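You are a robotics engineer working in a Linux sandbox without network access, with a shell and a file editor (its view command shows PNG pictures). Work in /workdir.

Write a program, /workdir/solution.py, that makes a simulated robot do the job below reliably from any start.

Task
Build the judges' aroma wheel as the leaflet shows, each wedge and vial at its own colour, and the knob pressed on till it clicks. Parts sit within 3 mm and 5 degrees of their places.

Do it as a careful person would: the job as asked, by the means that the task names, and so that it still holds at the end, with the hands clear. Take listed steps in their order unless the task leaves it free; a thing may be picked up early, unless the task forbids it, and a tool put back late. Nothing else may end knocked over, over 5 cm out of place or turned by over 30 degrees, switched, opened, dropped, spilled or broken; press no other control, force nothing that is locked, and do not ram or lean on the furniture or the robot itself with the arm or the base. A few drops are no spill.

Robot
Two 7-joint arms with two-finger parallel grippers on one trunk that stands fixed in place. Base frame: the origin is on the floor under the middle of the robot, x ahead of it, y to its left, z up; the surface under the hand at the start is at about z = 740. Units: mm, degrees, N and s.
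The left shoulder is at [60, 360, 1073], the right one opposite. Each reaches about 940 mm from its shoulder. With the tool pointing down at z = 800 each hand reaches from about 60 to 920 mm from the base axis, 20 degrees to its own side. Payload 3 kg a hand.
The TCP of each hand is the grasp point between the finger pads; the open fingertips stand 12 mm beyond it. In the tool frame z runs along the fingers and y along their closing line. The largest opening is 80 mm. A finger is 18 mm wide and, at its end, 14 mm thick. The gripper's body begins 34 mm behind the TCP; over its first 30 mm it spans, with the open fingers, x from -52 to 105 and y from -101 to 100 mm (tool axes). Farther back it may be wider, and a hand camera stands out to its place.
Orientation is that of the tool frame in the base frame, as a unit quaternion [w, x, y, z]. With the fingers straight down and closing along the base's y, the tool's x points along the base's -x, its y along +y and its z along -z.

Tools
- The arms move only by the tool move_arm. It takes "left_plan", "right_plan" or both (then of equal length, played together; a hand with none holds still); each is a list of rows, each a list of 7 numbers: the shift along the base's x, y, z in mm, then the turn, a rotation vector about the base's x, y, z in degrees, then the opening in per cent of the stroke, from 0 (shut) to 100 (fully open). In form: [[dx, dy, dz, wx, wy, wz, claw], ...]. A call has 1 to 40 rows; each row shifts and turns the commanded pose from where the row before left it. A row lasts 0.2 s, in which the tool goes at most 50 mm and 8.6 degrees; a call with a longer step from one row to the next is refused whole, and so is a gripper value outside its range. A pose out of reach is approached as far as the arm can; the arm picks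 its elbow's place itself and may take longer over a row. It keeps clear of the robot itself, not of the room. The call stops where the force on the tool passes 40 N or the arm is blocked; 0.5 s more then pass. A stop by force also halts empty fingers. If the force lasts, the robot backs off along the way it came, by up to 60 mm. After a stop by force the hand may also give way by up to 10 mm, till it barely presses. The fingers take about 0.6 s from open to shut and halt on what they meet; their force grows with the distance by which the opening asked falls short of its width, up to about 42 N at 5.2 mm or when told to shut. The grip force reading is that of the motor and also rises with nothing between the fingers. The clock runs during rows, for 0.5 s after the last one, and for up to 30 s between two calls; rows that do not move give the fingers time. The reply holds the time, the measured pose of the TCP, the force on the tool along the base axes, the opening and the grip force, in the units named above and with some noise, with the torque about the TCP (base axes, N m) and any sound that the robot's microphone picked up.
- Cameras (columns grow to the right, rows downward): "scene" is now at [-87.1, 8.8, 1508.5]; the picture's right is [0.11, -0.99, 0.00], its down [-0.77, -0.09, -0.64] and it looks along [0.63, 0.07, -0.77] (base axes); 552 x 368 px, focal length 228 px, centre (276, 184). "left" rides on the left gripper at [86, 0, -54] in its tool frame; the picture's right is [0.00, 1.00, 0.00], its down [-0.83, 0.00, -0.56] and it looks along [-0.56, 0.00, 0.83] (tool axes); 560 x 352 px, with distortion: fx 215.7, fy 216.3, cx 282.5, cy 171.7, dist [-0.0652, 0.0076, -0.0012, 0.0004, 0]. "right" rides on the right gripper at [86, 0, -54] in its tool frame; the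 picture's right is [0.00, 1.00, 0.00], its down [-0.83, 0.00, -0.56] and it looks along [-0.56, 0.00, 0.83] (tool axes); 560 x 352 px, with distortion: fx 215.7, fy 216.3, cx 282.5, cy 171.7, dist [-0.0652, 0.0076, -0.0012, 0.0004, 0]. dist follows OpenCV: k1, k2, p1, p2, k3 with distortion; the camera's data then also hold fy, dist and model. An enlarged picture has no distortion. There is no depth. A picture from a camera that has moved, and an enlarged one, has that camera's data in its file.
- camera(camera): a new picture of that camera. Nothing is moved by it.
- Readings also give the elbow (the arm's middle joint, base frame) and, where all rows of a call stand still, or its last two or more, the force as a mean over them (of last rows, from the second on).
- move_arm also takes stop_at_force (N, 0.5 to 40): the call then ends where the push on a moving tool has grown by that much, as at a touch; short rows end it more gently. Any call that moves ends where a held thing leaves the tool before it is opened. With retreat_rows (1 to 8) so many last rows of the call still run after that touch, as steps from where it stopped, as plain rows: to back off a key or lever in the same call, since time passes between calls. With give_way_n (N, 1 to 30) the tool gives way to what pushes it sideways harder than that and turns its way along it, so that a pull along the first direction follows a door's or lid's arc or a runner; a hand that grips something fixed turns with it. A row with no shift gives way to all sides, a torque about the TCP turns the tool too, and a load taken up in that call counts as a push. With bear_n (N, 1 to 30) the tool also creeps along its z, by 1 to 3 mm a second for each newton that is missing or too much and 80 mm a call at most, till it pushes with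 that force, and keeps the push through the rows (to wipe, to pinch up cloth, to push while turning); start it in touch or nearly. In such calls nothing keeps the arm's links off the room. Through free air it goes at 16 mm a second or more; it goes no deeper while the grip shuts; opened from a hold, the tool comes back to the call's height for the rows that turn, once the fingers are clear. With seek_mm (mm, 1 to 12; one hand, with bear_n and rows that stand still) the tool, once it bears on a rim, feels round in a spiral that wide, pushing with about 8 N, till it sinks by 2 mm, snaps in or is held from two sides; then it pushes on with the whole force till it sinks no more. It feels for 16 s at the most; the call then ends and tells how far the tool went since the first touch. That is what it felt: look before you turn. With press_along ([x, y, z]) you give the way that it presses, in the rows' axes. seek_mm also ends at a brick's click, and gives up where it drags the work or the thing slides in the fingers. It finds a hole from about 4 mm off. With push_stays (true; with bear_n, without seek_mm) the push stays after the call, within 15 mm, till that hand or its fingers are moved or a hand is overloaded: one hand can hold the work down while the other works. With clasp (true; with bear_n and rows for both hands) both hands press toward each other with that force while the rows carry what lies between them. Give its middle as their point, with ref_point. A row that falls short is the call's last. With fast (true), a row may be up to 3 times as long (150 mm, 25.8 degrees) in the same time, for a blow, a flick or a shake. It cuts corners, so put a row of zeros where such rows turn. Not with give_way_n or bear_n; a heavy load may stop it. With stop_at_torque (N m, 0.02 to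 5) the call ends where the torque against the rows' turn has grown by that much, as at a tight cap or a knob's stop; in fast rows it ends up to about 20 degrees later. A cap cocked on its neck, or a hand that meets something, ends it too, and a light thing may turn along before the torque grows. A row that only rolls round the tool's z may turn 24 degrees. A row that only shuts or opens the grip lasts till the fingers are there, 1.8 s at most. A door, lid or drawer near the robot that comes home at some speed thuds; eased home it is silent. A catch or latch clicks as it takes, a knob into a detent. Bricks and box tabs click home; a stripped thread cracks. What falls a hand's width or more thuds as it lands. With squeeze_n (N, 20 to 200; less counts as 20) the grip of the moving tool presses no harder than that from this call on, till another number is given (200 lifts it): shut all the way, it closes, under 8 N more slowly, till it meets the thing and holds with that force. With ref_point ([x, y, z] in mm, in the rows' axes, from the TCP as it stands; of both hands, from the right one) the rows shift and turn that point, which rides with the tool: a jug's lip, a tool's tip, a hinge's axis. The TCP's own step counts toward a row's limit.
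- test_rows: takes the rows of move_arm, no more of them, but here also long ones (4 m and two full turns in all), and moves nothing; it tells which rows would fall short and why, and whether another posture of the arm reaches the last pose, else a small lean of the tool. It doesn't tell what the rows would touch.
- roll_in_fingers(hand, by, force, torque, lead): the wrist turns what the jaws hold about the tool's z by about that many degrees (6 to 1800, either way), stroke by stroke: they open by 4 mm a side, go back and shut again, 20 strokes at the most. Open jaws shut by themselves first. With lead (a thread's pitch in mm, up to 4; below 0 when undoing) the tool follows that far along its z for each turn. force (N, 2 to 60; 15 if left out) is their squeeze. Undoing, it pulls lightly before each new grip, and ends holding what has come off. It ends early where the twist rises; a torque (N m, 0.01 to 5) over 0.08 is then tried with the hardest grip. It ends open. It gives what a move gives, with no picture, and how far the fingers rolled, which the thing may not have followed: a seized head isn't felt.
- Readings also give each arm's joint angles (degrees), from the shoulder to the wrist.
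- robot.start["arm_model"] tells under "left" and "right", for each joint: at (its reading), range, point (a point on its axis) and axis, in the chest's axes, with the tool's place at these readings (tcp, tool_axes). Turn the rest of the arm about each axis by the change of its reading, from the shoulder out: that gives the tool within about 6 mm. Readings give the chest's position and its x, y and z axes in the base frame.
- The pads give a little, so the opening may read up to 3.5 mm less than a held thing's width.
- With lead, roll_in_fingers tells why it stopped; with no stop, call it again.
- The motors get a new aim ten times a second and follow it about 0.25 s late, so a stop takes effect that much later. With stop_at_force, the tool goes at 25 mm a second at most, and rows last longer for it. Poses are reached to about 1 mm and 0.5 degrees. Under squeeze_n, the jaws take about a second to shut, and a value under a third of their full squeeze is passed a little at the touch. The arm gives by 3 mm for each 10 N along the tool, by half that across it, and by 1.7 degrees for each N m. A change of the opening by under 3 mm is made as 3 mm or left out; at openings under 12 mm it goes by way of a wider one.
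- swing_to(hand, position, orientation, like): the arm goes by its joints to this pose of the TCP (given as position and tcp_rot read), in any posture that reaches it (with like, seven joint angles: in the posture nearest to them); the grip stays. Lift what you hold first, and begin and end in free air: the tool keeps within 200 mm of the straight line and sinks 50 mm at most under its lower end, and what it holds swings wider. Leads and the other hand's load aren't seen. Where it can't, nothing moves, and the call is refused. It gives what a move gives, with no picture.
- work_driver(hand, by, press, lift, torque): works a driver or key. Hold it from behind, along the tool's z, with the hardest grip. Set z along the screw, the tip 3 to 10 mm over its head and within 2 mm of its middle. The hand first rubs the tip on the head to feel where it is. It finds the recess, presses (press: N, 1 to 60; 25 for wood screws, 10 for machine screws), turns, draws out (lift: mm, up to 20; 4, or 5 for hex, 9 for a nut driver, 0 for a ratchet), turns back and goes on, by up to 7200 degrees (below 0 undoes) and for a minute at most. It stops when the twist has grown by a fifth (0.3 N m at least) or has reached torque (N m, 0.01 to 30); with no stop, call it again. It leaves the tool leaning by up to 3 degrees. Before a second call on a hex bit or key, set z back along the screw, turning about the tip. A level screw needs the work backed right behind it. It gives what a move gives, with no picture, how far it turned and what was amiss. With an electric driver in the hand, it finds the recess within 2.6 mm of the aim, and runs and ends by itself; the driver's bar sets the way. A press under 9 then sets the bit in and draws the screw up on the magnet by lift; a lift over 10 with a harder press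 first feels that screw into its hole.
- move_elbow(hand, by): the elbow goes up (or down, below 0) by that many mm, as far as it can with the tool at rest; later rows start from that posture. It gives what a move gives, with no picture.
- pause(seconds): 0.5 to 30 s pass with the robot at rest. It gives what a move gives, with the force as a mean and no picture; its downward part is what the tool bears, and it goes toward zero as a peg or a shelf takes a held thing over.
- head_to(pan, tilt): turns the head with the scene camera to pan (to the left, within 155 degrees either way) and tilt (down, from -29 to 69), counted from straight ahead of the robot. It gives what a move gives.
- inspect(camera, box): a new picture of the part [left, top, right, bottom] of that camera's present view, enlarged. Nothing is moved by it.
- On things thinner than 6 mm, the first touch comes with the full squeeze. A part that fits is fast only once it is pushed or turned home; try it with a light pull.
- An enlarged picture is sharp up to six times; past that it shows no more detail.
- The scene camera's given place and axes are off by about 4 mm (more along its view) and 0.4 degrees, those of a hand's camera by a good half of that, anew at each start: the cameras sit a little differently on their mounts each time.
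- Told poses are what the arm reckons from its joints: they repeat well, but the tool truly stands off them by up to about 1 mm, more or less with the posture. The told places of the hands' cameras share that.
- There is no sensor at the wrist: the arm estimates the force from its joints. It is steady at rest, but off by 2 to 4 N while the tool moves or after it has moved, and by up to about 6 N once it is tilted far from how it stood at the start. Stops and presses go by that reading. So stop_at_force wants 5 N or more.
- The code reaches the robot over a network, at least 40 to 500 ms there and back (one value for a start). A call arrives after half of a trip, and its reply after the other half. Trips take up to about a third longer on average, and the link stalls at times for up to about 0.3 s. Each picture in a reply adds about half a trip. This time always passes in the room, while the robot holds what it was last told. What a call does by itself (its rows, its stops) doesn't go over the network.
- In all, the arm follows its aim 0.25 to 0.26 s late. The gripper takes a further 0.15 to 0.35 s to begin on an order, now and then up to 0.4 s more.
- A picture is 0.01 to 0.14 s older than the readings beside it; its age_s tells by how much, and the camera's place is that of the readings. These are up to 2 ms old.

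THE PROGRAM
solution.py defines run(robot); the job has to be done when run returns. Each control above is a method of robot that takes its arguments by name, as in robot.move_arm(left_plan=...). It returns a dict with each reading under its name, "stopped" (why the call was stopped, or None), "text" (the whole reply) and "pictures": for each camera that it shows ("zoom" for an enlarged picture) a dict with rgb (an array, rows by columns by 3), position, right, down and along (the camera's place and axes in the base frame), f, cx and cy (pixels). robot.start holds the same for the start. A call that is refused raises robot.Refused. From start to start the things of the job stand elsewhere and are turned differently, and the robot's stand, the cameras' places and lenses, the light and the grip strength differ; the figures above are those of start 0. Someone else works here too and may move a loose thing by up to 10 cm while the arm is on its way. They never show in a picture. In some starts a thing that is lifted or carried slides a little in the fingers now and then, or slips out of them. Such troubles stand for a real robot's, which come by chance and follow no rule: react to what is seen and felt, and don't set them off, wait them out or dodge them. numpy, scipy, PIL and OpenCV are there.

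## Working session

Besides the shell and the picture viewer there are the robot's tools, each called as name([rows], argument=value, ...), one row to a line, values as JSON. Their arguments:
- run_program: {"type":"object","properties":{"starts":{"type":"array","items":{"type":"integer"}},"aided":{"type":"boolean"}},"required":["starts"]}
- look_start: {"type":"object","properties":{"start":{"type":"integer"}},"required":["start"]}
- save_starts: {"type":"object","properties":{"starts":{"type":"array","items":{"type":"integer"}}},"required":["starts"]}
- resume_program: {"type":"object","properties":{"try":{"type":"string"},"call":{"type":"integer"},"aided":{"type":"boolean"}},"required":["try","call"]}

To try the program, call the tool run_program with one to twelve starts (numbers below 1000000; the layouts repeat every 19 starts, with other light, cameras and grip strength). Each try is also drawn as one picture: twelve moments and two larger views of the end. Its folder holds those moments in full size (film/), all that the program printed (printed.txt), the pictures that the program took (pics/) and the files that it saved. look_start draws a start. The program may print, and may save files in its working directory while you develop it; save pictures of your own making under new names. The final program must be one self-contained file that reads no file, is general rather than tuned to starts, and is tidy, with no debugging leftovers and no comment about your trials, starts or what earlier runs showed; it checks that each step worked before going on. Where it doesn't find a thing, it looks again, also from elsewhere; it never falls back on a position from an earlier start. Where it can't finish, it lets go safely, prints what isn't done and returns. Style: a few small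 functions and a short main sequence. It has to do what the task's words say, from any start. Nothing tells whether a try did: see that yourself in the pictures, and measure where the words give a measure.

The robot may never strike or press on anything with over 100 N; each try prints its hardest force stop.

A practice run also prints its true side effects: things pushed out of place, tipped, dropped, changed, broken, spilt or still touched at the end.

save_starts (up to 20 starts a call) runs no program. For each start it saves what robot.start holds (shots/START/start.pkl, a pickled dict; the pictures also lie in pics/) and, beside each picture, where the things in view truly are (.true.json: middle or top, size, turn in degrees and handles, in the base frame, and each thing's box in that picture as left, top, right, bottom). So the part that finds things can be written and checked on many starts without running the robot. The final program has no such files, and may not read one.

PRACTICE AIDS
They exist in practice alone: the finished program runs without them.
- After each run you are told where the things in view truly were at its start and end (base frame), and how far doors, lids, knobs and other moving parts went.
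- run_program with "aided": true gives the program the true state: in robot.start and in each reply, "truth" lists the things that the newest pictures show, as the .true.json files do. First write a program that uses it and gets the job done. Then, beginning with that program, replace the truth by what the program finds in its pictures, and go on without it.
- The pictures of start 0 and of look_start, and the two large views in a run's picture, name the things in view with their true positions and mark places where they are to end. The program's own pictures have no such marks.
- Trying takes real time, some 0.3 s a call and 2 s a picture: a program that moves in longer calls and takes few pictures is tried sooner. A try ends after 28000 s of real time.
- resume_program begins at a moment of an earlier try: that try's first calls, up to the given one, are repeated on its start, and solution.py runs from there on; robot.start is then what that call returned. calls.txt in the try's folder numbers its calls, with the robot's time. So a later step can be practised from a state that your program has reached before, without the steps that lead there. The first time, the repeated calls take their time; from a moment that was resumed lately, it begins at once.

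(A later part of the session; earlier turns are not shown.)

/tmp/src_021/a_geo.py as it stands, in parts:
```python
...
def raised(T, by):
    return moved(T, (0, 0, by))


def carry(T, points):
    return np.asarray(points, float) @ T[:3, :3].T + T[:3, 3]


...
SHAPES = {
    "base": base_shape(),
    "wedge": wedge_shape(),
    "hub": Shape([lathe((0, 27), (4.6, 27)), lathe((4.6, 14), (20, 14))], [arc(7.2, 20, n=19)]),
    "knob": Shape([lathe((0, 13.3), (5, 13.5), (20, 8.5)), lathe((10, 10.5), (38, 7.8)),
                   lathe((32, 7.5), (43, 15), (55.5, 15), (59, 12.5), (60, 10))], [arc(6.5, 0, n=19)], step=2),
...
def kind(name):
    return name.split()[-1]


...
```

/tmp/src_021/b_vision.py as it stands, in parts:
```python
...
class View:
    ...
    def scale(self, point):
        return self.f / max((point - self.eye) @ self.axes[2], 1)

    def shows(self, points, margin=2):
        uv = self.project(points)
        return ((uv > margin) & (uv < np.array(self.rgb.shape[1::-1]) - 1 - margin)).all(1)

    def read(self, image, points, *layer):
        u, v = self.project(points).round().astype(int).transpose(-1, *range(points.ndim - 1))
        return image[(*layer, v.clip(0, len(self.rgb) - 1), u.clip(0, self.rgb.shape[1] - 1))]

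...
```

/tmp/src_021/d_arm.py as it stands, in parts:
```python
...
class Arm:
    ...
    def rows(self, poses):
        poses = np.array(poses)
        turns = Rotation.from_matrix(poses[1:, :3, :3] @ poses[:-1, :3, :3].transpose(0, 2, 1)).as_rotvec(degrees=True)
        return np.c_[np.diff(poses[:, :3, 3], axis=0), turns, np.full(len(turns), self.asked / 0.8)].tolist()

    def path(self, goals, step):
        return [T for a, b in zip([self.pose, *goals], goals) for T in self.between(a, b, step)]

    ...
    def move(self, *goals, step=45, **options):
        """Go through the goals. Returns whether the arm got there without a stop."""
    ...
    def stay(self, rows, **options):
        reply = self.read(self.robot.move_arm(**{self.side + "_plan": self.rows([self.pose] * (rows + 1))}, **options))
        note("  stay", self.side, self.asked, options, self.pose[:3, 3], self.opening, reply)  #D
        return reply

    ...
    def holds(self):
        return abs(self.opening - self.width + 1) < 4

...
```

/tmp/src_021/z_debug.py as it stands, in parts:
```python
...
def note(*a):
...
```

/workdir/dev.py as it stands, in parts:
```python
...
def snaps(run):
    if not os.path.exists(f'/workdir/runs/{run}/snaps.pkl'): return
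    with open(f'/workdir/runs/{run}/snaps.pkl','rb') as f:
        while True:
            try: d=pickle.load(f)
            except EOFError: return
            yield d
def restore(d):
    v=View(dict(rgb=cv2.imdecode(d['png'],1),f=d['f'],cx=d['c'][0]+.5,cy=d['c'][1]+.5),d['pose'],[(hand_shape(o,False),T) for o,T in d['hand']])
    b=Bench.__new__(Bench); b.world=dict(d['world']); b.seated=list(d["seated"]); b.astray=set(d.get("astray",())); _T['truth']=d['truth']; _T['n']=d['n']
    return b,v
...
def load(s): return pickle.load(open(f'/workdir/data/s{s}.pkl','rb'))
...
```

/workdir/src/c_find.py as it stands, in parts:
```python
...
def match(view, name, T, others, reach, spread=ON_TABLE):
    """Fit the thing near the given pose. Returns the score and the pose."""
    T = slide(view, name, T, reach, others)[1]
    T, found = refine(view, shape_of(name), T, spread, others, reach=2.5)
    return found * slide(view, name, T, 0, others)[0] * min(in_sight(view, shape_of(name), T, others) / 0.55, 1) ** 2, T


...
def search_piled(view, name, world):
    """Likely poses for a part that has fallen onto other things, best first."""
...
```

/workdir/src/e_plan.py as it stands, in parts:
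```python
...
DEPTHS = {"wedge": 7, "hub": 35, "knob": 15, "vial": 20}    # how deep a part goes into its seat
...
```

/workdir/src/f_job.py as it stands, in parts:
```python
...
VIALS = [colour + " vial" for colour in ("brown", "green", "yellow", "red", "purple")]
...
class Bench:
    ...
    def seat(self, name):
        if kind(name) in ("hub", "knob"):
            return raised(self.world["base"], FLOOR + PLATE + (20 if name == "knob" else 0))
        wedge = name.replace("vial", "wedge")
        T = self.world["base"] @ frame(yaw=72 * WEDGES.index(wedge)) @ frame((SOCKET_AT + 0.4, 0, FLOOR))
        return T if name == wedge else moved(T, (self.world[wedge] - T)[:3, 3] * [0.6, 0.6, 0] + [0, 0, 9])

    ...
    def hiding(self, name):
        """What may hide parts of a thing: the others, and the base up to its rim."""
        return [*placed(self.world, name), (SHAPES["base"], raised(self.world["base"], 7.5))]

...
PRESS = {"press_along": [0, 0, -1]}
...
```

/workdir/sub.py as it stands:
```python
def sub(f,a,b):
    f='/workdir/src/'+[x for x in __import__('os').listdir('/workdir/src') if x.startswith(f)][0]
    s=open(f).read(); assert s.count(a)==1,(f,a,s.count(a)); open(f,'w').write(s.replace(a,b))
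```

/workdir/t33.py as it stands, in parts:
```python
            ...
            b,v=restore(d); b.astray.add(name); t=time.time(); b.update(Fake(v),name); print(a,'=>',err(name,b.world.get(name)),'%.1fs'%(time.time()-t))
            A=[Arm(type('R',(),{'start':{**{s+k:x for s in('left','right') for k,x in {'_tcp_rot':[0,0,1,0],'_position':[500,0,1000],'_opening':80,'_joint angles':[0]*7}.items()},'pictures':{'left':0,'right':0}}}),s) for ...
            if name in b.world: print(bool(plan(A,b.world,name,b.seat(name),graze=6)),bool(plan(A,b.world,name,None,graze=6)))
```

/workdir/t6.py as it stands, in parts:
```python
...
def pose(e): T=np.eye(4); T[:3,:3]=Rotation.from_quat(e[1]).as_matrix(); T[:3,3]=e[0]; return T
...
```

View /tmp/m.png

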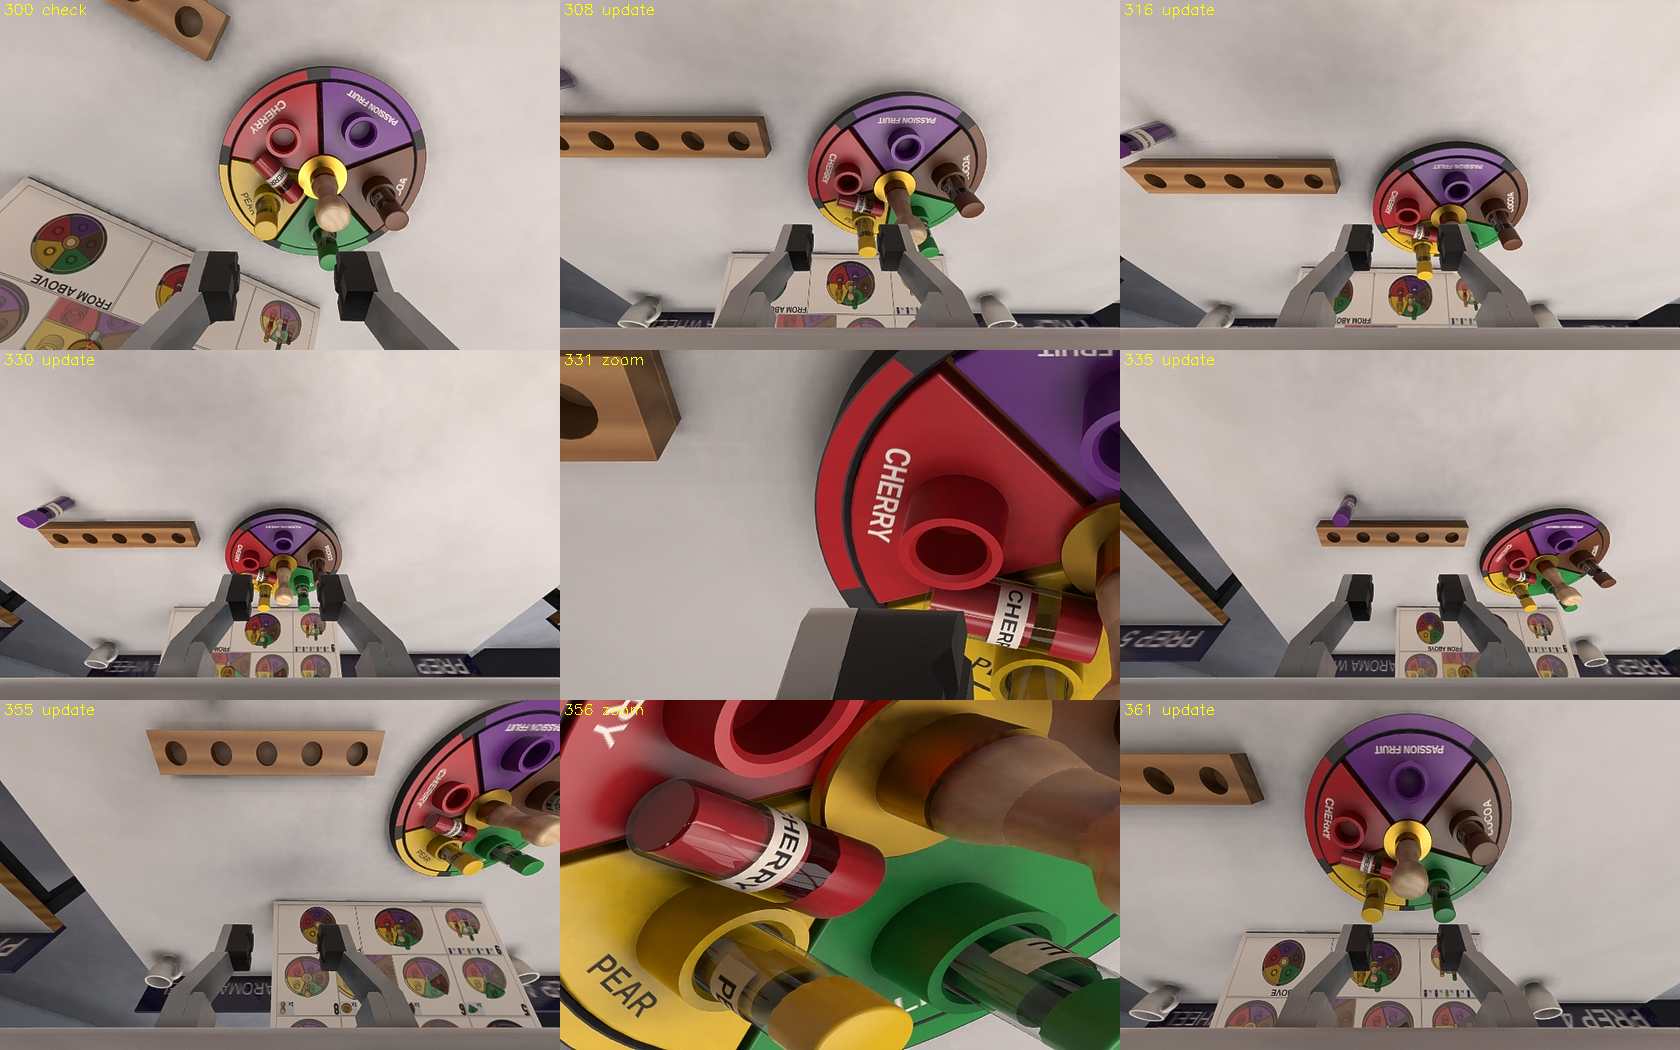

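```bash
cd /workdir && cat > t41.py <<'E'
# all 'update' snaps where the wanted part truly is piled: does search_piled propose the right pose?
from dev import *
import dev,glob,os; dev.note=lambda *a:None
if not os.path.exists('/tmp/piled.pkl'):
    out=[]
    for r in sorted(glob.glob('runs/0[12]*')):
        for d in snaps(os.path.basename(r)):
            if d['tag']=='update' and d['args'] and d['args'][0] in d['truth']:
                n=d['args'][0]; t=d['truth'][n]; z=t['centre'][2]; k=kind(n)
                odd={'vial':not(z<753 or abs(z-771)<2 and t['tilt']%179<3 or abs(z-776)<2 and t['tilt']<3),'knob':not(z<756 or abs(z-770)<2 and t['tilt']<3),'hub':z>752,'wedge':z>756}[k]
                if odd: out.append((os.path.basename(r),d))
    pickle.dump(out,open('/tmp/piled.pkl','wb'))
for r,d in pickle.load(open('/tmp/piled.pkl','rb')):
    n=d['args'][0]; t=d['truth'][n]
    if sys.argv[1:] and kind(n) not in sys.argv[1:]: continue
    b,v=restore(d); c=np.array(t['centre'],float)
    if not v.shows(c,20).all() or v.scale(c)<.9: continue
    m=[-7.1,0,14.5] if 'wedge' in n else [0,0,{'vial':31,'hub':10,'knob':30}[kind(n)]]
    P=search_piled(v,n,b.world); e=[np.linalg.norm(carry(T,m)-c) for T in P]
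    print(r,d['n'],n,t['centre'],t['tilt'],'sc%.1f'%v.scale(c),'rank',next((i for i,x in enumerate(e) if x<8),None),'of',len(e),'min %.0f'%min(e,default=999),flush=True)
E
time python t41.py vial
```

```text
018_start37 265 brown vial [676.0, 6.0, 814.0] 0 sc1.4 rank None of 15 min 9
018_start37 276 brown vial [676.0, 6.0, 814.0] 0 sc1.1 rank None of 15 min 52
018_start37 285 brown vial [676.0, 6.0, 814.0] 0 sc1.1 rank None of 15 min 10
018_start37 294 brown vial [676.0, 6.0, 814.0] 0 sc1.4 rank None of 15 min 29
018_start37 304 brown vial [676.0, 6.0, 814.0] 0 sc1.4 rank None of 15 min 35
018_start37 316 brown vial [676.0, 6.0, 814.0] 0 sc1.1 rank None of 15 min 24
018_start37 324 brown vial [676.0, 6.0, 814.0] 0 sc1.1 rank None of 15 min 13
018_start37 332 brown vial [676.0, 6.0, 814.0] 0 sc1.1 rank None of 15 min 25
018_start37 340 brown vial [676.0, 6.0, 814.0] 0 sc1.1 rank None of 15 min 26
018_start37 348 brown vial [676.0, 6.0, 814.0] 0 sc1.1 rank None of 15 min 26
018_start37 352 brown vial [676.0, 6.0, 814.0] 0 sc2.3 rank None of 15 min 39
018_start37 361 brown vial [676.0, 6.0, 814.0] 0 sc1.4 rank None of 15 min 9
018_start37 375 brown vial [676.0, 6.0, 814.0] 0 sc1.3 rank None of 15 min 36
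018_start41 208 brown vial [589.0, 10.0, 794.0] 0 sc1.0 rank None of 15 min 23
018_start41 216 brown vial [590.0, 10.0, 794.0] 0 sc1.0 rank None of 15 min 26
018_start41 227 brown vial [590.0, 10.0, 794.0] 0 sc1.1 rank None of 15 min 38
018_start41 252 brown vial [590.0, 10.0, 794.0] 0 sc1.1 rank None of 15 min 39
020_start56 229 yellow vial [714.0, -140.0, 794.0] 0 sc1.0 rank 8 of 15 min 7
020_start56 261 red vial [690.0, -111.0, 794.0] 0 sc1.0 rank None of 15 min 26
020_start56 275 red vial [690.0, -111.0, 794.0] 0 sc1.0 rank None of 15 min 14
020_start62 246 green vial [559.0, -207.0, 794.0] 0 sc1.0 rank 0 of 15 min 0
022_start58 266 red vial [499.0, 130.0, 836.0] 179 sc1.4 rank None of 15 min 32
022_start62 201 brown vial [401.0, -89.0, 836.0] 179 sc1.4 rank None of 15 min 61
022_start62 209 brown vial [401.0, -89.0, 836.0] 179 sc1.8 rank None of 15 min 43
022_start66 287 brown vial [591.0, 111.0, 794.0] 180 sc1.0 rank None of 15 min 14
022_start66 306 brown vial [591.0, 111.0, 794.0] 180 sc0.9 rank None of 15 min 20
022_start66 320 brown vial [591.0, 111.0, 794.0] 180 sc1.1 rank None of 15 min 11
022_start66 336 brown vial [591.0, 111.0, 794.0] 180 sc0.9 rank None of 15 min 19
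022_start66 354 brown vial [591.0, 111.0, 794.0] 180 sc1.1 rank None of 15 min 21
022_start66 382 brown vial [591.0, 111.0, 794.0] 180 sc1.0 rank None of 15 min 21
022_start69 291 brown vial [641.0, 12.0, 794.0] 180 sc1.0 rank 1 of 15 min 7
022_start69 303 brown vial [641.0, 12.0, 794.0] 180 sc0.9 rank None of 15 min 15
022_start69 335 brown vial [641.0, 12.0, 794.0] 180 sc1.3 rank None of 15 min 14
022_start69 350 brown vial [641.0, 12.0, 794.0] 180 sc0.9 rank 2 of 15 min 0
022_start69 369 brown vial [641.0, 12.0, 794.0] 180 sc0.9 rank None of 15 min 31
023_start61 195 brown vial [460.0, 90.0, 836.0] 179 sc1.4 rank None of 15 min 31
023_start61 201 brown vial [460.0, 90.0, 836.0] 179 sc1.9 rank None of 15 min 53
024_start75 259 green vial [792.0, -58.0, 774.0] 90 sc1.0 rank None of 15 min 9
024_start78 304 yellow vial [589.0, -383.0, 793.0] 0 sc1.1 rank 0 of 15 min 1
real	3m27.181s
user	3m26.415s
sys	0m0.860s
```

```bash
cd /workdir && for s in 73 80; do echo == $s; sed -n '/DONE hub/,/DONE knob/p' runs/024_start$s/log.txt | grep -av "elbow\|near\|find \|socket\|exam" | tail -32| cut -c1-250 | sed 's/J\[[^]]*\]//' ; done
```

```text
== 73
[157 325s 390r] plan knob right cost -0.37 tip 0  to [659.8 -99.2 784.4] 1.00
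[159 328s 391r]   move right 2 {} [509.8 141.3 873.9] F[2.0, -0.8, 0.0] o43.7  
[160 333s 394r]   move right 10 {'stop_at_force': 12} [510.  141.3 789.5] F[0.1, -1.8, 1.0] o43.7  
[161 335s 395r]   stay right 0 {} [510.  141.2 789.6] 28.30 F[-0.1, -1.2, 1.2] o28.3  
[162 338s 398r]   move right 11 {} [660.1 -99.  894.2] F[0.1, -2.2, -0.6] o28.3  
[163 338s 400r] held [95.2 87.9 87.8 88.6 74.2 87.1 52.4 45.  49.  47.8] [ 0.2 -0.   0.3  0.5  0.4 -0.1] at [ 660.3 -100.   844.1] up1.00 h-30 ERR [0.1 0.3 0.1] tilt1
[163 338s 402r] base [75.5 75.5 70.6 74.4 68.9 66.4] 0.76 at [659.6 -99.  740.6] up1.00 h180 ERR [-0.4  1.   0.6] tilt0 yaw-0.3
[164 342s 406r]   move right 4 {'stop_at_force': 10} [660.  -98.8 854.7] F[0.2, -0.3, -2.2] o28.3  
[165 343s 408r]   move right 9 {'stop_at_force': 8} [660.  -98.6 845.7] F[0.5, 0.0, -0.2] o28.3  stopped in row 6 (right hand): FORCE tool got
[165 343s 408r] gap knob [ 0.1 -0.1 11. ]
[166 346s 412r]   stay right 0 {'bear_n': 14, 'press_along': [0, 0, -1]} [660.4 -98.8 833.1] 28.30 F[0.2, -4.2, 13.7] o28.3  heard: snap
[166 346s 412r] PUSH gap knob [ 0.5 -0.3 -1.6]
[167 348s 417r]   stay right 0 {'bear_n': 20, 'press_along': [0, 0, -1]} [660.5 -98.8 833. ] 28.30 F[-2.9, -3.7, 21.0] o28.3  
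[168 350s 421r]   stay right 0 {'bear_n': 30, 'press_along': [0, 0, -1]} [661.  -97.4 828.8] 28.60 F[-8.0, -3.5, 27.3] o28.6  
[169 352s 424r] SABOTAGE knob [659.2 -98.  847.9] [ -0.4   1.  107.3]
[170 354s 426r]   stay right 36.60 {} [659.3 -98.  847.8] 36.70 F[1.7, -0.7, 0.2] o36.7  
[171 355s 428r]   stay right 0 {} [659.3 -98.  847.8] 27.40 F[1.5, -0.6, 0.1] o27.4  
[172 355s 429r] SLID [38.1 27.6 30.2 30.2 34.3 30.8 50.  44.6 32.1 45.6] [ 1.5 -0.3  2.5  0.6 12.3 -3.1] at [ 655.8 -110.1  796.4] up0.98 h-27 ERR [-0.4 -3.  10.7] tilt0
[172 355s 430r] base [68.2 69.3 62.2 67.6 59.7 59.2] 0.69 at [ 656.9 -100.4  740.3] up1.00 h180 ERR [-0.1  0.6  0.3] tilt0 yaw-0.5
[173 358s 434r]   move right 3 {'stop_at_force': 10} [657.6 -99.7 856.7] F[2.0, -1.7, -1.0] o27.4  
[174 360s 437r]   move right 9 {'stop_at_force': 8} [658.1 -99.2 849.2] F[2.5, -0.6, 1.7] o27.4  stopped in row 5 (right hand): FORCE tool got
[174 360s 437r] gap knob [ 0.8 -0.2 11.9]
[175 362s 443r]   stay right 0 {'bear_n': 14, 'press_along': [0, 0, -1]} [658.6 -98.9 848.8] 27.40 F[-0.3, -0.4, 14.7] o27.4  
[175 362s 443r] PUSH gap knob [ 1.3  0.1 11.5]
[176 379s 479r]   stay right 0 {'bear_n': 10, 'seek_mm': 4, 'press_along': [0, 0, -1]} [659.5 -96.7 846.9] 27.70 F[1.2, -0.6, 7.9] o27.7  the right tool went since the first touch: [0.8, 2.1, -1.7]
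[176 379s 479r] SEEK gap knob [2.2 2.3 9.6]
[177 381s 484r]   stay right 0 {'bear_n': 20, 'press_along': [0, 0, -1]} [659.2 -97.9 845.5] 27.70 F[-4.0, -6.3, 20.7] o27.7  heard: snap
[178 384s 487r]   stay right 44 {} [658.1 -98.4 845.6] 43.70 F[0.1, -0.8, -0.5] o43.7  
[179 386s 488r]   move right 5 {} [657.8 -96.7 919.1] F[2.0, 0.0, -1.0] o43.7  
[180 386s 489r] base [76.3 76.3 71.7 78.4 63.1 69.5] 0.76 at [ 657.1 -100.1  740.2] up1.00 h180 ERR [0.1 0.9 0.2] tilt0 yaw-0.3
[180 386s 489r] check knob 0.30 [-0.1  1.  -0.   0.  -0.2  0.1] at [ 657.2 -101.1  784.2] up1.00 h180 ERR [ 0.3 -0.   1.2] tilt0
[180 386s 489r] DONE knob
== 80
[131 295s 324r]   move right 5 {} [401.5  86.1 874. ] F[-1.0, 0.9, -0.8] o43.5  
[131 295s 324r] plan knob right cost -0.32 tip 0  to [ 610.8 -150.6  785.2] 1.00
[133 298s 326r]   move right 7 {} [400.3  90.  875.4] F[0.4, 2.1, -1.8] o43.5  
[134 298s 327r] update knob 0.49 at [400.8  89.4 740.2] up1.00 h110 ERR [-0.2  0.3  0.2] tilt0
[135 298s 328r] plan knob right cost -0.37 tip 0  to [ 610.8 -150.6  785.2] 1.00
[137 301s 330r]   move right 2 {} [401.7  89.1 875.7] F[0.9, 3.1, -2.3] o43.5  
[138 306s 332r]   move right 10 {'stop_at_force': 12} [400.5  88.9 789.7] F[-1.0, 1.8, -2.2] o43.5  
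[139 308s 333r]   stay right 0 {} [400.5  88.9 789.7] 28.20 F[-1.0, 1.6, -2.5] o28.2  
[140 311s 337r]   move right 12 {} [ 610.4 -150.7  894.6] F[-0.5, 2.3, -1.6] o28.2  
[141 311s 338r] held [94.7 93.4 93.4 94.1 93.4 91.2 48.3 46.9 52.4 30.2] [ 0.1  0.1 -0.2 -0.1  0.3 -0. ] at [ 610.6 -150.9  845.2] up1.00 h70 ERR [0.7 0.2 0.2] tilt0
[141 311s 339r] base [80.4 80.4 68.2 72.4 65.5 68.5] 0.80 at [ 610.5 -151.3  740.8] up1.00 h-179 ERR [ 0.5 -1.3  0.8] tilt0 yaw0.5
[142 315s 342r]   move right 4 {'stop_at_force': 10} [ 609.9 -150.7  854. ] F[-1.7, 0.3, -1.4] o28.2  
[143 317s 344r]   move right 9 {'stop_at_force': 8} [ 610.3 -150.9  845.9] F[-1.3, 1.3, -0.9] o28.2  stopped in row 6 (right hand): FORCE tool got
[143 317s 344r] gap knob [ 0.1  0.3 11.7]
[144 320s 348r]   stay right 0 {'bear_n': 14, 'press_along': [0, 0, -1]} [ 610.4 -150.3  832.9] 28.20 F[-4.9, 0.4, 14.6] o28.2  heard: snap
[144 320s 348r] PUSH gap knob [ 0.2  0.9 -1.3]
[145 322s 352r]   stay right 0 {'bear_n': 20, 'press_along': [0, 0, -1]} [ 610.5 -150.3  832.9] 28.20 F[-7.0, -1.0, 19.2] o28.2  
[146 325s 356r]   stay right 0 {'bear_n': 30, 'press_along': [0, 0, -1]} [ 610.6 -150.2  832.7] 28.20 F[-9.2, -2.3, 29.0] o28.2  
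[147 326s 358r]   move right 4 {} [ 609.4 -152.   879.9] F[-0.2, 1.0, -1.5] o28.2  heard: pop
[148 326s 359r] SLID [90.7 91.1 91.1 92.6 89.8 78.8 62.6 52.9 47.  33. ] [-1.1  0.3  0.1 -0.6  2.2 -0. ] at [ 608.4 -152.7  830.4] up1.00 h71 ERR [0.2 0.4 0.4] tilt1
[148 326s 360r] base [83.8 84.2 70.6 73.1 65.7 67.3] 0.84 at [ 608.5 -151.6  740.5] up1.00 h-179 ERR [ 0.5 -0.6  0.5] tilt0 yaw0.6
[149 330s 363r]   move right 3 {'stop_at_force': 10} [ 608.1 -152.8  853.8] F[-0.5, 0.5, 0.5] o28.2  
[150 332s 365r]   move right 9 {'stop_at_force': 8} [ 608.2 -152.6  845.2] F[-1.1, 0.2, 0.0] o28.2  stopped in row 6 (right hand): FORCE tool got
[150 332s 365r] gap knob [ 0.1  0.1 11.2]
[151 334s 369r]   stay right 0 {'bear_n': 14, 'press_along': [0, 0, -1]} [ 608.3 -152.3  833.7] 28.20 F[-3.4, 2.1, 13.4] o28.2  
[151 334s 369r] PUSH gap knob [ 0.2  0.4 -0.3]
[152 336s 373r]   stay right 0 {'bear_n': 20, 'press_along': [0, 0, -1]} [ 608.5 -151.3  832.6] 28.20 F[-6.1, 2.2, 20.4] o28.2  heard: snap
[153 339s 376r]   stay right 44 {} [ 608.5 -151.2  832.6] 44.20 F[-0.2, 0.9, 1.3] o44.2  
[154 341s 377r]   move right 5 {} [ 608.1 -153.1  909.1] F[-0.5, 1.0, -0.8] o44.2  
[155 341s 379r] base [84.8 84.8 83.9 72.7 68.  67.4] 0.85 at [ 608.6 -151.3  740.5] up1.00 h-179 ERR [ 0.6 -0.3  0.5] tilt0 yaw0.8
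[155 341s 379r] check knob 0.31 [ 0.3  0.3 -0.   0.3 -0.1  0.1] at [ 608.3 -151.6  784.5] up1.00 h-179 ERR [ 0.4 -0.4  1.5] tilt0
[155 341s 379r] DONE knob
```

```bash
cd /workdir && for s in 78; do echo == $s; sed -n '/DONE brown wedge/,/DONE knob/p' runs/024_start$s/log.txt | grep -av "elbow\|near\|find \|socket\|exam" | grep -a "gap\|held\|SLID\|SABOT\|check\|stay.*bear\|RETRY\|update\|base\|stopped"| cut -c1-330 | sed 's/J\[[^]]*\]//' ; done
```

```text
== 78
[113 213s 281r] update hub 0.38 at [ 723.6 -552.   739.9] up1.00 h-0 ERR [ 1.6 -1.  -0.1] tilt0
[120 226s 290r] held [91.2 81.5 82.2 81.5 81.5 66.4 82.2 39.9 36.2 43.3] [ 0.8 -0.3  0.3  0.1 -0.1 -0.2] at [ 660.5 -100.7  844.3] up1.00 h100 ERR [ 0.5  0.3 -0.7] tilt0
[120 226s 291r] base [62.6 62.6 66.6 57.8 62.9 59.1] 0.63 at [661.1 -99.8 741. ] up1.00 h-180 ERR [1.1 0.2 1. ] tilt0 yaw0.3
[122 231s 295r]   move right 16 {'stop_at_force': 8} [661.8 -98.9 816.9] F[0.2, -0.9, 0.1] o27.2  stopped in row 6 (right hand): FORCE tool got
[122 231s 295r] gap hub [ 0.1  0.  30.5]
[123 233s 298r]   stay right 0 {'bear_n': 14, 'press_along': [0, 0, -1]} [661.4 -98.9 796.5] 27.20 F[0.1, 0.1, -0.9] o27.2  
[123 233s 298r] PUSH gap hub [-0.3  0.  10.1]
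[124 251s 328r]   stay right 0 {'bear_n': 10, 'seek_mm': 4, 'press_along': [0, 0, -1]} [661.5 -98.8 784.1] 27.20 F[-9.2, 6.4, 7.7] o27.2  the right tool went since the first touch: [0.3, -0.1, -0.1]
[124 251s 328r] SEEK gap hub [-0.2  0.1 -2.3]
[127 255s 334r] base [62.9 62.9 64.1 54.8 61.  56.4] 0.63 at [661.3 -99.7 741.1] up1.00 h180 ERR [1.3 0.3 1.1] tilt0 yaw-0.1
[127 255s 334r] check hub 0.32 [ 0.2  1.1 -0.   0.2  0.1 -0. ] at [ 661.1 -100.8  765.1] up1.00 h180 ERR [0.  0.2 2.1] tilt0
[131 260s 342r] update knob 0.28 at [ 855.2 -415.8  753.5] up0.03 h48 ERR [0.3 0.5 0.4] tilt88
[140 276s 355r] held [101.7  91.   14.4  25.6  85.3  24.3  82.8  30.1  22.9  87.8] [ 0.4 -0.  -0.  -0.  -0.1 -0.2] at [466.8  -5.9 815.6] up0.03 h120 ERR [-0.1  1.1 -0.6] tilt88
[142 281s 360r]   move right 9 {'stop_at_force': 8} [441.4  37.8 757. ] F[0.3, 0.9, 2.1] o28.2  stopped in row 9 (right hand): FORCE tool got
[142 281s 360r] gap knob [ 0.2  0.5 -2. ]
[147 288s 368r] update knob 0.28 at [469.1  -4.5 753.4] up0.03 h120 ERR [ 0.1  0.4 -0.8] tilt88
[155 302s 381r] SLID [83.  88.  89.5 84.  78.6 77.7 76.2 25.1 49.1 20.6] [ 2.4 -0.3 -0.5  0.  -3.7  2.2] at [509.7 140.7 799. ] up1.00 h98 ERR [-0.3 -0.2 -0.1] tilt2
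[157 307s 385r]   move right 9 {'stop_at_force': 8} [512.2 140.1 792.7] F[1.3, -0.4, 0.8] o28.5  stopped in row 9 (right hand): FORCE tool got
[157 307s 385r] gap knob [0.3 0.5 1. ]
[162 312s 391r] update knob 0.51 at [511.7 139.9 740.8] up1.00 h103 ERR [-0.3  1.   0.8] tilt0
[169 323s 402r] held [77.9 74.4 75.2 75.9 75.3 75.2 35.3 30.7 45.8 27. ] [ 0.3  0.3  0.1 -0.4  0.4  0.1] at [ 661.  -100.4  845.2] up1.00 h-30 ERR [ 0.3  0.8 -0.8] tilt0
[169 323s 402r] base [75.4 75.4 68.2 68.4 62.4 63.5] 0.75 at [661.  -98.8 740.8] up1.00 h179 ERR [1.  1.2 0.8] tilt0 yaw-0.6
[171 328s 407r]   move right 9 {'stop_at_force': 8} [661.2 -98.1 845.5] F[-0.6, 0.6, 1.7] o28.2  stopped in row 5 (right hand): FORCE tool got
[171 328s 407r] gap knob [-0.   0.6 11.7]
[172 330s 411r]   stay right 0 {'bear_n': 14, 'press_along': [0, 0, -1]} [661.3 -97.8 837.6] 28.20 F[-1.4, 0.3, 0.2] o28.2  
[172 330s 411r] PUSH gap knob [0.1 0.9 3.8]
[173 340s 431r]   stay right 0 {'bear_n': 10, 'seek_mm': 4, 'press_along': [0, 0, -1]} [660.7 -98.7 832.2] 28.20 F[3.1, 0.4, 0.5] o28.2  the right tool went since the first touch: [-0.7, -0.6, -1.2] heard: snap stopped in row 2 (right hand): it sank and bears again, or is held from two sides; the 
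[173 340s 431r] SEEK gap knob [-0.5 -0.  -1.6]
[174 342s 436r]   stay right 0 {'bear_n': 20, 'press_along': [0, 0, -1]} [661.  -98.6 832.1] 28.20 F[-4.9, -2.9, 20.1] o28.2  
[175 344s 441r]   stay right 0 {'bear_n': 30, 'press_along': [0, 0, -1]} [661.1 -98.5 832.1] 28.20 F[-8.5, -4.9, 29.5] o28.2  
[176 345s 442r] SABOTAGE knob [660.9 -98.6 832.1] [-0.1  0.2 91.3]
[179 348s 447r] held [80.2 75.9 76.6 76.9 41.3 75.2 38.8 37.9 37.6 33.5] [ 0.5  0.1 -0.4 -0.6  0.5  0.1] at [661.  -99.2 783.6] up1.00 h-32 ERR [0.7 0.7 0.6] tilt0
[179 348s 447r] base [73.8 73.8 58.4 67.6 55.4 55.2] 0.74 at [660.8 -99.2 741.1] up1.00 h179 ERR [0.8 0.8 1.1] tilt0 yaw-0.9
[180 350s 450r]   move right 3 {'stop_at_force': 10} [659.7 -98.9 833.5] F[-5.2, -2.2, 4.5] o28.2  heard: pop stopped in row 1 (right hand): FORCE tool got
[180 350s 450r] RETRY knob
[182 351s 453r] SLID [75.5 78.2 89.7 79.7 76.4 80.4 36.3 50.7 38.4 31.9] [-0.9 -0.   0.3 -0.3  2.2  1.1] at [ 660.9 -100.1  845.3] up1.00 h-32 ERR [ 0.3  1.9 -0.7] tilt1
[182 351s 453r] base [71.9 71.4 68.4 65.9 63.9 65.7] 0.72 at [659.1 -99.5 741. ] up1.00 h180 ERR [1.1 1.5 1. ] tilt0 yaw-0.4
[184 356s 457r]   move right 10 {'stop_at_force': 8} [ 659.1 -100.   845.6] F[-0.5, 0.5, 1.4] o28.2  stopped in row 6 (right hand): FORCE tool got
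[184 356s 457r] gap knob [-0.1 -0.3 11.8]
[185 358s 460r]   stay right 0 {'bear_n': 14, 'press_along': [0, 0, -1]} [659.3 -99.5 838.2] 28.20 F[0.4, 0.4, 0.5] o28.2  
[185 358s 460r] PUSH gap knob [0.1 0.2 4.4]
[186 366s 474r]   stay right 0 {'bear_n': 10, 'seek_mm': 4, 'press_along': [0, 0, -1]} [657.5 -99.9 833.6] 28.20 F[2.3, 1.3, 2.3] o28.2  the right tool went since the first touch: [-1.7, -0.6, 0.3] stopped in row 2 (right hand): it sank and bears again, or is held from two sides; the commanded pos
[186 366s 474r] SEEK gap knob [-1.7 -0.2 -0.2]
[187 368s 478r]   stay right 0 {'bear_n': 20, 'press_along': [0, 0, -1]} [658.7 -99.5 832. ] 28.20 F[-3.2, -0.1, 20.8] o28.2  heard: snap
[190 371s 483r] base [75.8 75.8 70.2 74.6 60.4 63.6] 0.76 at [659.5 -99.2 740.6] up1.00 h180 ERR [1.5 1.8 0.6] tilt0 yaw-0.3
[190 371s 483r] check knob 0.22 [ 0.5  0.7 -0.  -0.3 -0.  -0.1] at [ 658.9 -100.   784.6] up1.00 h180 ERR [0.9 0.8 1.6] tilt0
```

```bash
cd /workdir && for d in runs/019_* runs/022* runs/023_* runs/024_*; do sed -n '/DONE hub/,/DONE knob/p' $d/log.txt | tac | sed '/\] base /{x;s/^/x/;/xx/{x;q};x}' | tac | grep -a "gap knob\|bear_n" | sed -E "s/.*stay [a-z]+ 0 \{'bear_n': ([0-9]+)(, 'seek)?.*\} \[ *[-0-9.]+ +[-0-9.]+ +([0-9.]+)\] [0-9.]+ F\[([^]]*)\].*J\[[^]]*\] (.*)/ \1N\2 z\3 F(\4) \5/; s/.*\] (PUSH |SEEK )?gap knob/ \1gap/; s/the right tool went since the first touch: \[[^]]*\]//; s/stopped in row.*//" | tr -d '\n' | cut -c1-250; echo " ${d:5}"; done
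```

```text
 gap [-0.   0.6  0.1] 20N z833.6 F(-6.5, -3.8, 19.9) heard: snap
 019_start45
 gap [-0.5 -0.2 12.1] 10N, 'seek z834.2 F(-1.0, -0.2, 3.1)   SEEK gap [-1.4  0.7 -0.7] 20N z832.8 F(-5.2, -0.8, 20.6) heard: snap
 019_start46
 gap [ 0.  -0.1 -0.5] 20N z832.8 F(-5.3, 2.7, 18.8) heard: snap
 019_start47
 gap [ 0.4 -0.3  0.4] 20N z834.1 F(-6.7, -4.0, 19.2) heard: snap
 019_start48
 gap [ 0.5 -0.1 11.9] 14N z834.7 F(-1.9, 1.1, 13.2)  PUSH gap [ 1.  -0.8 -0.8] 20N z833.9 F(-5.2, 4.6, 20.4) heard: snap
 019_start49
 gap [ 0.  -0.2 -0.6] 20N z833.8 F(-4.3, 4.3, 18.7) heard: snap
 019_start50
 gap [ 0.4  0.7 -0.3] 20N z833.6 F(-5.5, -7.1, 19.1) heard: snap
 019_start51
 gap [-0.2  0.8  0.2] 20N z833.7 F(-2.3, -2.8, 19.9) heard: snap
 019_start52
 gap [ 0.9  0.6 -0.6] 20N z832.1 F(-5.3, -1.4, 18.7) heard: snap
 019_start53
 gap [ 0.2  0.6 11.4] 14N z833.6 F(-2.8, -1.8, 13.8)  PUSH gap [ 0.5  0.4 -0. ] 20N z832.5 F(-6.6, -3.2, 19.5) heard: snap
 019_start54
 gap [0.1 0.4 0.2] 20N z832.9 F(-7.0, -1.5, 20.6) heard: snap
 022_start58
 gap [ 0.9  0.3 -0.1] 20N z832.6 F(-5.7, 1.6, 20.5) heard: snap
 022_start61
 gap [ 0.1  0.7 11.8] 14N z834.1 F(-5.4, 1.0, 6.2)  PUSH gap [0.1 0.8 0.1] 20N z832.9 F(-9.8, -0.6, 19.5) heard: snap
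 022_start62
 gap [-0.3 -0.  11.9] 14N z833.3 F(-2.6, 2.5, 6.4)  PUSH gap [ 0.1  0.5 -0.1][174 388s 530r]   stay right 0 {'bear_n': 20, 'press_along': [0, 0, -1]} [ 610.7 -100.   832. ] 28.20 F[-10.9, -1.9, 21.6] o28.2 J[30, 30, -5, 114, 5, 35, -48] heard: snap
 022_start65
 gap [ 0.5 -0.3  0.4] 20N z833.2 F(-4.1, 1.2, 19.9) heard: snap
 022_start66
 gap [ 0.2 -0.1 -0.5] 20N z833.3 F(-3.9, 0.4, 20.7) heard: snap
 022_start69
 gap [ 0.3  0.2 -0.7] 20N z832.8 F(-3.4, 1.9, 18.9) heard: snap
 023_start58
 gap [-0.1  0.2  0.1] 20N z833.8 F(-3.6, -2.5, 19.3) heard: snap
 023_start61
 gap [ 0.1 -0.2  0.4] 20N z833.1 F(-7.9, -5.0, 19.7) heard: snap
 023_start63
 gap [0.5 0.1 0.3] 20N z832.7 F(-5.1, 3.3, 21.1) heard: snap
 023_start66
 gap [ 0.6 -0.4  1.1] 20N z833.5 F(-6.3, 5.3, 19.2) heard: snap
 023_start68
 gap [ 0.3 -0.  -0.1] 20N z833.4 F(-8.8, -4.2, 20.5) heard: snap
 023_start70
 gap [ 0.8  0.8 -0.7] 20N z833.8 F(-7.8, -0.2, 21.0) heard: snap
 024_start71
 gap [ 0.3  0.4 -0.5] 20N z834.1 F(-7.8, -1.8, 18.9) heard: snap
 024_start72
 gap [ 0.8 -0.2 11.9] 14N z848.8 F(-0.3, -0.4, 14.7)  PUSH gap [ 1.3  0.1 11.5] 10N, 'seek z846.9 F(1.2, -0.6, 7.9)  SEEK gap [2.2 2.3 9.6] 20N z845.5 F(-4.0, -6.3, 20.7) heard: snap
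 024_start73
 gap [0.1 0.3 0.4][151 299s 372r]   stay right 0 {'bear_n': 20, 'press_along': [0, 0, -1]} [ 661.6 -149.   832. ] 28.40 F[-4.4, -0.6, 20.0] o28.4 J[18, 34, 1, 108, -1, 38, -40] heard: snap
 024_start74
 gap [0.7 0.3 0.3] 20N z834.3 F(-6.2, -2.4, 20.0) heard: snap
 024_start75
 gap [ 0.1  0.  -0.2] 20N z832.3 F(-7.1, -6.1, 20.7) heard: snap
 024_start76
 gap [-0.3  0.2 -0.5] 20N z833.4 F(-8.6, -4.4, 19.3) heard: snap
 024_start77
 gap [-0.1 -0.3 11.8] 14N z838.2 F(0.4, 0.4, 0.5)  PUSH gap [0.1 0.2 4.4] 10N, 'seek z833.6 F(2.3, 1.3, 2.3)   SEEK gap [-1.7 -0.2 -0.2][187 368s 478r]   stay right 0 {'bear_n': 20, 'press_along': [0, 0, -1]} [658.7 -99.5 832. ] 28.20 F[-3.2, -0.1, 2
 024_start78
 gap [ 0.   0.1 -0.5][209 439s 564r]   stay right 0 {'bear_n': 20, 'press_along': [0, 0, -1]} [610.3 -49.6 834. ] 28.40 F[-2.3, -1.8, 19.6] o28.4 J[18, 34, 12, 110, -9, 36, -34] heard: snap
 024_start79
 gap [ 0.1  0.1 11.2] 14N z833.7 F(-3.4, 2.1, 13.4)  PUSH gap [ 0.2  0.4 -0.3] 20N z832.6 F(-6.1, 2.2, 20.4) heard: snap
 024_start80
```

```bash
cd /workdir && python - <<'E'
from sub import sub
sub('d','''        self.asked = self.width = 80    # the opening asked for, and the width of the part to be held
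''','''        self.asked = self.width = 80    # the opening asked for, and the width of the part to be held
        self.clicks = 0
''')
sub('d','''        self.opening, self.joints = reply[self.side + "_opening"], reply[self.side + "_joint angles"]
''','''        self.opening, self.joints = reply[self.side + "_opening"], reply[self.side + "_joint angles"]
        self.clicks += "snap" in reply["text"]
''')
sub('f','''    if not arm.move(raised(goal, DEPTHS[kind(name)] + 5), step=15, stop_at_force=10):
''','''    depth, clicks = DEPTHS[kind(name)], arm.clicks
    if not arm.move(raised(goal, depth + 5), step=15, stop_at_force=10):
''')
sub('f','''< DEPTHS[kind(name)] - 3:
        arm.stay(8, bear_n=14''','''< depth - 3:
        arm.stay(18, bear_n=14''')
sub('f','''    if into_seat and arm.holds() and name == "knob":
        return any("snap" in arm.stay(8, bear_n=force, **PRESS)["text"] for force in (20, 30))
''','''    if into_seat and name == "knob":
        for force in (20, 30):
            if arm.holds() and arm.clicks == clicks:
                arm.stay(8, bear_n=force, **PRESS)
        return arm.clicks > clicks
''')
sub('d','''        note("  stay", self.side, self.asked, options, self.pose[:3, 3], self.opening, reply)  #D
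        return reply
''','''        note("  stay", self.side, self.asked, options, self.pose[:3, 3], self.opening, reply)  #D
''')
sub('d','''        reply = self.read(self.robot.move_arm(**{self.side + "_plan": self.rows([self.pose] * (rows + 1))}, **options))
''','''        self.read(self.robot.move_arm(**{self.side + "_plan": self.rows([self.pose] * (rows + 1))}, **options))
''')
sub('d','''self.pose[:3, 3], self.opening, reply)  #D''','''self.pose[:3, 3], self.opening, self.last)  #D''')
sub('d','''        self.clicks += "snap" in reply["text"]
''','''        self.clicks += "snap" in reply["text"]
        self.last = reply  #D
''')
E
python - <<'E'
import pickle; d=pickle.load(open('/workdir/shots/0/start.pkl','rb')); print(d.keys()); print(repr(d.get('text'))[:300])
E
sed -i "s/'pictures':{'left':0,'right':0}/'text':'','pictures':{'left':0,'right':0}/" t33.py
python t33.py "020_start56:261:red vial" "020_start56:229:yellow vial" "018_start41:216:brown vial" "018_start37:265:brown vial" 2>&1 | grep -v near | cut -c1-150; grep -a "heard" runs/02*/log.txt | grep -ao "heard: [a-z, ]*" | sort | uniq -c
```

```text
dict_keys(['stopped', 'text', 'time_s', 'left_position', 'left_tcp_rot', 'left_force', 'left_wrist_torque', 'left_opening', 'left_finger_force', 'left_joint angles', 'left_elbow', 'right_position', 'right_tcp_rot', 'right_force', 'right_wrist_torque', 'right_opening', 'right_finger_force', 'right_joint angles', 'right_elbow', 'chest position', 'chest axes', 'head pan, tilt', 'pictures', 'arm_model'])
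'time_s: 0.0\nleft_position: [541.6, 290.1, 1041.9]\nleft_tcp_rot: [0.0, 0.0, 1.0, 0.0]\nleft_force: [0.0, 0.0, 0.0]\nleft_wrist_torque: [0.0, 0.0, 0.0]\nleft_opening: 80.0\nleft_finger_force: 0.0\nleft_joint angles: [4.7, -8.5, 3.5, 132.9, 0.6, 55.6, 7.8]\nleft_elbow: [94.0, 351.8, 1398.0]\nright_p
[261 0s 0r] base [85.38 85.38 75.04 77.91 71.47 72.57] 0.85 at [711.1 -49.1 741.4] up1.00 h-180 ERR [1.1 0.9 1.4] tilt0 yaw0.3
[261 0s 2r] update red vial 0.21 at [ 690.7 -110.6  764.2] up1.00 h-108 ERR [0.8 0.1 1.2] tilt0
[261 0s 2r]   exam table red vial 0.00 at [ 690.7 -110.9  764.1] up1.00 h-107 ERR [ 0.8 -0.2  1.1] tilt0
[261 0s 2r]   exam table red vial 0.00 at [ 691.3 -111.2  826.1] up-1.00 h68 ERR [1.2 0.  1.1] tilt0
[261 0s 10r]   exam piled red vial 0.11 at [617.7 -78.5 802.8] up-0.33 h-54 ERR [-55.    8.8  -1.3] tilt0
[261 0s 10r]   exam piled red vial 0.11 at [ 702.6 -152.2  752.4] up0.82 h2 ERR [ -5.4 -41.6 -16.3] tilt0
[261 0s 10r]    ends 0.12 0.03
020_start56:261:red vial => none 9.7s
[229 0s 10r] base [85.63 85.63 85.2  85.95 66.55 70.28] 0.86 at [711.2 -49.6 741.3] up1.00 h180 ERR [1.2 0.4 1.3] tilt0 yaw-0.0
[229 0s 11r] update yellow vial 0.24 at [ 710.1 -142.5  773.8] up1.00 h-2 ERR [-4.3 -2.1 10.8] tilt0
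[229 0s 12r]   exam table yellow vial 0.18 at [ 710.3 -142.5  773.8] up1.00 h-1 ERR [-4.1 -2.1 10.8] tilt0
[229 0s 12r]   exam table yellow vial 0.18 at [ 710.2 -142.4  773.8] up1.00 h-3 ERR [-4.2 -2.  10.8] tilt0
[229 0s 12r]    ends 0.21 0.16
[229 0s 19r]   exam piled yellow vial 0.14 at [ 705.  -145.6  774.4] up1.00 h0 ERR [-7.3 -4.4 11.3] tilt0
[229 0s 19r]   exam piled yellow vial 0.13 at [ 705.9 -144.3  773.4] up1.00 h-1 ERR [-6.8 -3.2 10.4] tilt0
[229 0s 19r]    ends 0.17 0.18
020_start56:229:yellow vial => at [ 710.3 -142.5  773.8] up1.00 h-1 ERR [-4.1 -2.1 10.8] tilt0 9.1s
[229 0s 19r] plan yellow vial right cost 0.38 tip 0  to [762.02 -87.49 764.2 ] 1.00
[229 0s 19r] plan yellow vial right cost -0.32 tip 0  to [441.15 190.36 740.  ] 1.00
True True
[216 0s 20r] base [77.8  77.79 77.79 68.41 71.72 59.16] 0.78 at [609.9 -48.7 739.6] up1.00 h180 ERR [-0.1  1.3 -0.4] tilt0 yaw-0.1
[216 0s 21r] update brown vial 0.14 at [613.4  -1.3 762.5] up1.00 h5 ERR [ 23.3 -11.4  -0.5] tilt0
[216 0s 21r]   exam table brown vial 0.09 at [613.7  -1.6 762.4] up1.00 h5 ERR [ 23.6 -11.6  -0.6] tilt0
[216 0s 21r]   exam table brown vial 0.08 at [613.7  -1.8 762.4] up1.00 h5 ERR [ 23.6 -11.8  -0.6] tilt0
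[216 0s 22r]    ends 0.10 0.07
[216 0s 29r]   exam piled brown vial 0.09 at [540.7 -59.1 782.7] up0.19 h54 ERR [-31.4 -44.5  -5.4] tilt0
[216 0s 29r]   exam piled brown vial 0.09 at [672.9   3.  782. ] up0.05 h160 ERR [ 53.7   3.4 -10.4] tilt0
[216 0s 29r]    ends 0.11 0.02
018_start41:216:brown vial => none 10.1s
[265 0s 30r] base [49.78 78.34 71.65 67.24 64.26 64.77] 0.78 at [711.2 -50.  740.1] up1.00 h-180 ERR [ 1.2 -0.   0.1] tilt0 yaw0.3
[265 0s 31r] update brown vial 0.05 at [951.7  48.7 750.8] up0.01 h122 ERR [259.4  69.1 -63. ] tilt0
[265 0s 38r]   exam piled brown vial 0.14 at [621.3 -45.8 786.4] up0.19 h54 ERR [-36.7 -27.3 -21.8] tilt0
[265 0s 38r]   exam piled brown vial 0.10 at [776.8  18.4 771. ] up-0.15 h162 ERR [ 71.5  21.7 -47.6] tilt0
[265 0s 38r]    ends 0.16 0.06
018_start37:265:brown vial => none 8.9s
      1 heard: pop
      1 heard: pop stopped in row 
     41 heard: snap
      1 heard: snap stopped in row 
      7 heard: thud
```

```bash
cd /workdir && cat > t42.py <<'E'
from dev import *
import dev,glob,os; dev.note=lambda *a:None
R={'full':[],'empty':[],'emptyrim':[],'fullrim':[]}
for r in sorted(glob.glob('runs/02[34]*')):
    for d in snaps(os.path.basename(r)):
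        if d['tag']=='check' and kind(d['args'][0]) in('vial','knob'):
            b,v=restore(d)
            for n in VIALS:
                t=d['truth'].get(n); S=b.seat(n)
                if t is None or not v.shows(carry(S,SHAPES['vial'].points)).all(): continue
                full=np.linalg.norm(carry(S,[0,0,31])-t['centre'])<4
                if not full and np.linalg.norm((S[:3,3]-t['centre'])[:2])<100: continue
                k='full' if full else 'empty'
                R[k].append((match(v,n,S,b.hiding(n),3)[0],n[0])); R[k+'rim'].append((match(v,n,raised(S,20),b.hiding(n),3)[0],n[0]))
for k,x in R.items():
    print(k,len(x),{c:np.percentile([s for s,m in x if m==c] or [0],[0,10,50,90,100]).round(2).tolist() for c in 'bgyrp'})
E
time python t42.py
```

```text
full 182 {'b': [0.0, 0.0, 0.18, 0.23, 0.25], 'g': [0.0, 0.14, 0.22, 0.4, 0.46], 'y': [0.0, 0.17, 0.21, 0.26, 0.29], 'r': [0.09, 0.14, 0.2, 0.28, 0.29], 'p': [0.1, 0.12, 0.17, 0.2, 0.21]}
empty 145 {'b': [0.0, 0.0, 0.0, 0.01, 0.02], 'g': [0.0, 0.0, 0.02, 0.03, 0.05], 'y': [0.0, 0.01, 0.03, 0.06, 0.11], 'r': [0.0, 0.01, 0.03, 0.16, 0.21], 'p': [0.0, 0.0, 0.03, 0.09, 0.12]}
emptyrim 145 {'b': [0.0, 0.0, 0.0, 0.0, 0.0], 'g': [0.0, 0.0, 0.0, 0.0, 0.04], 'y': [0.0, 0.0, 0.02, 0.05, 0.09], 'r': [0.0, 0.0, 0.03, 0.14, 0.19], 'p': [0.0, 0.0, 0.03, 0.04, 0.07]}
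fullrim 182 {'b': [0.0, 0.0, 0.06, 0.08, 0.13], 'g': [0.0, 0.03, 0.06, 0.07, 0.1], 'y': [0.0, 0.04, 0.06, 0.08, 0.08], 'r': [0.04, 0.04, 0.07, 0.12, 0.12], 'p': [0.04, 0.04, 0.05, 0.06, 0.07]}
real	0m30.623s
user	0m30.677s
sys	0m0.212s
```

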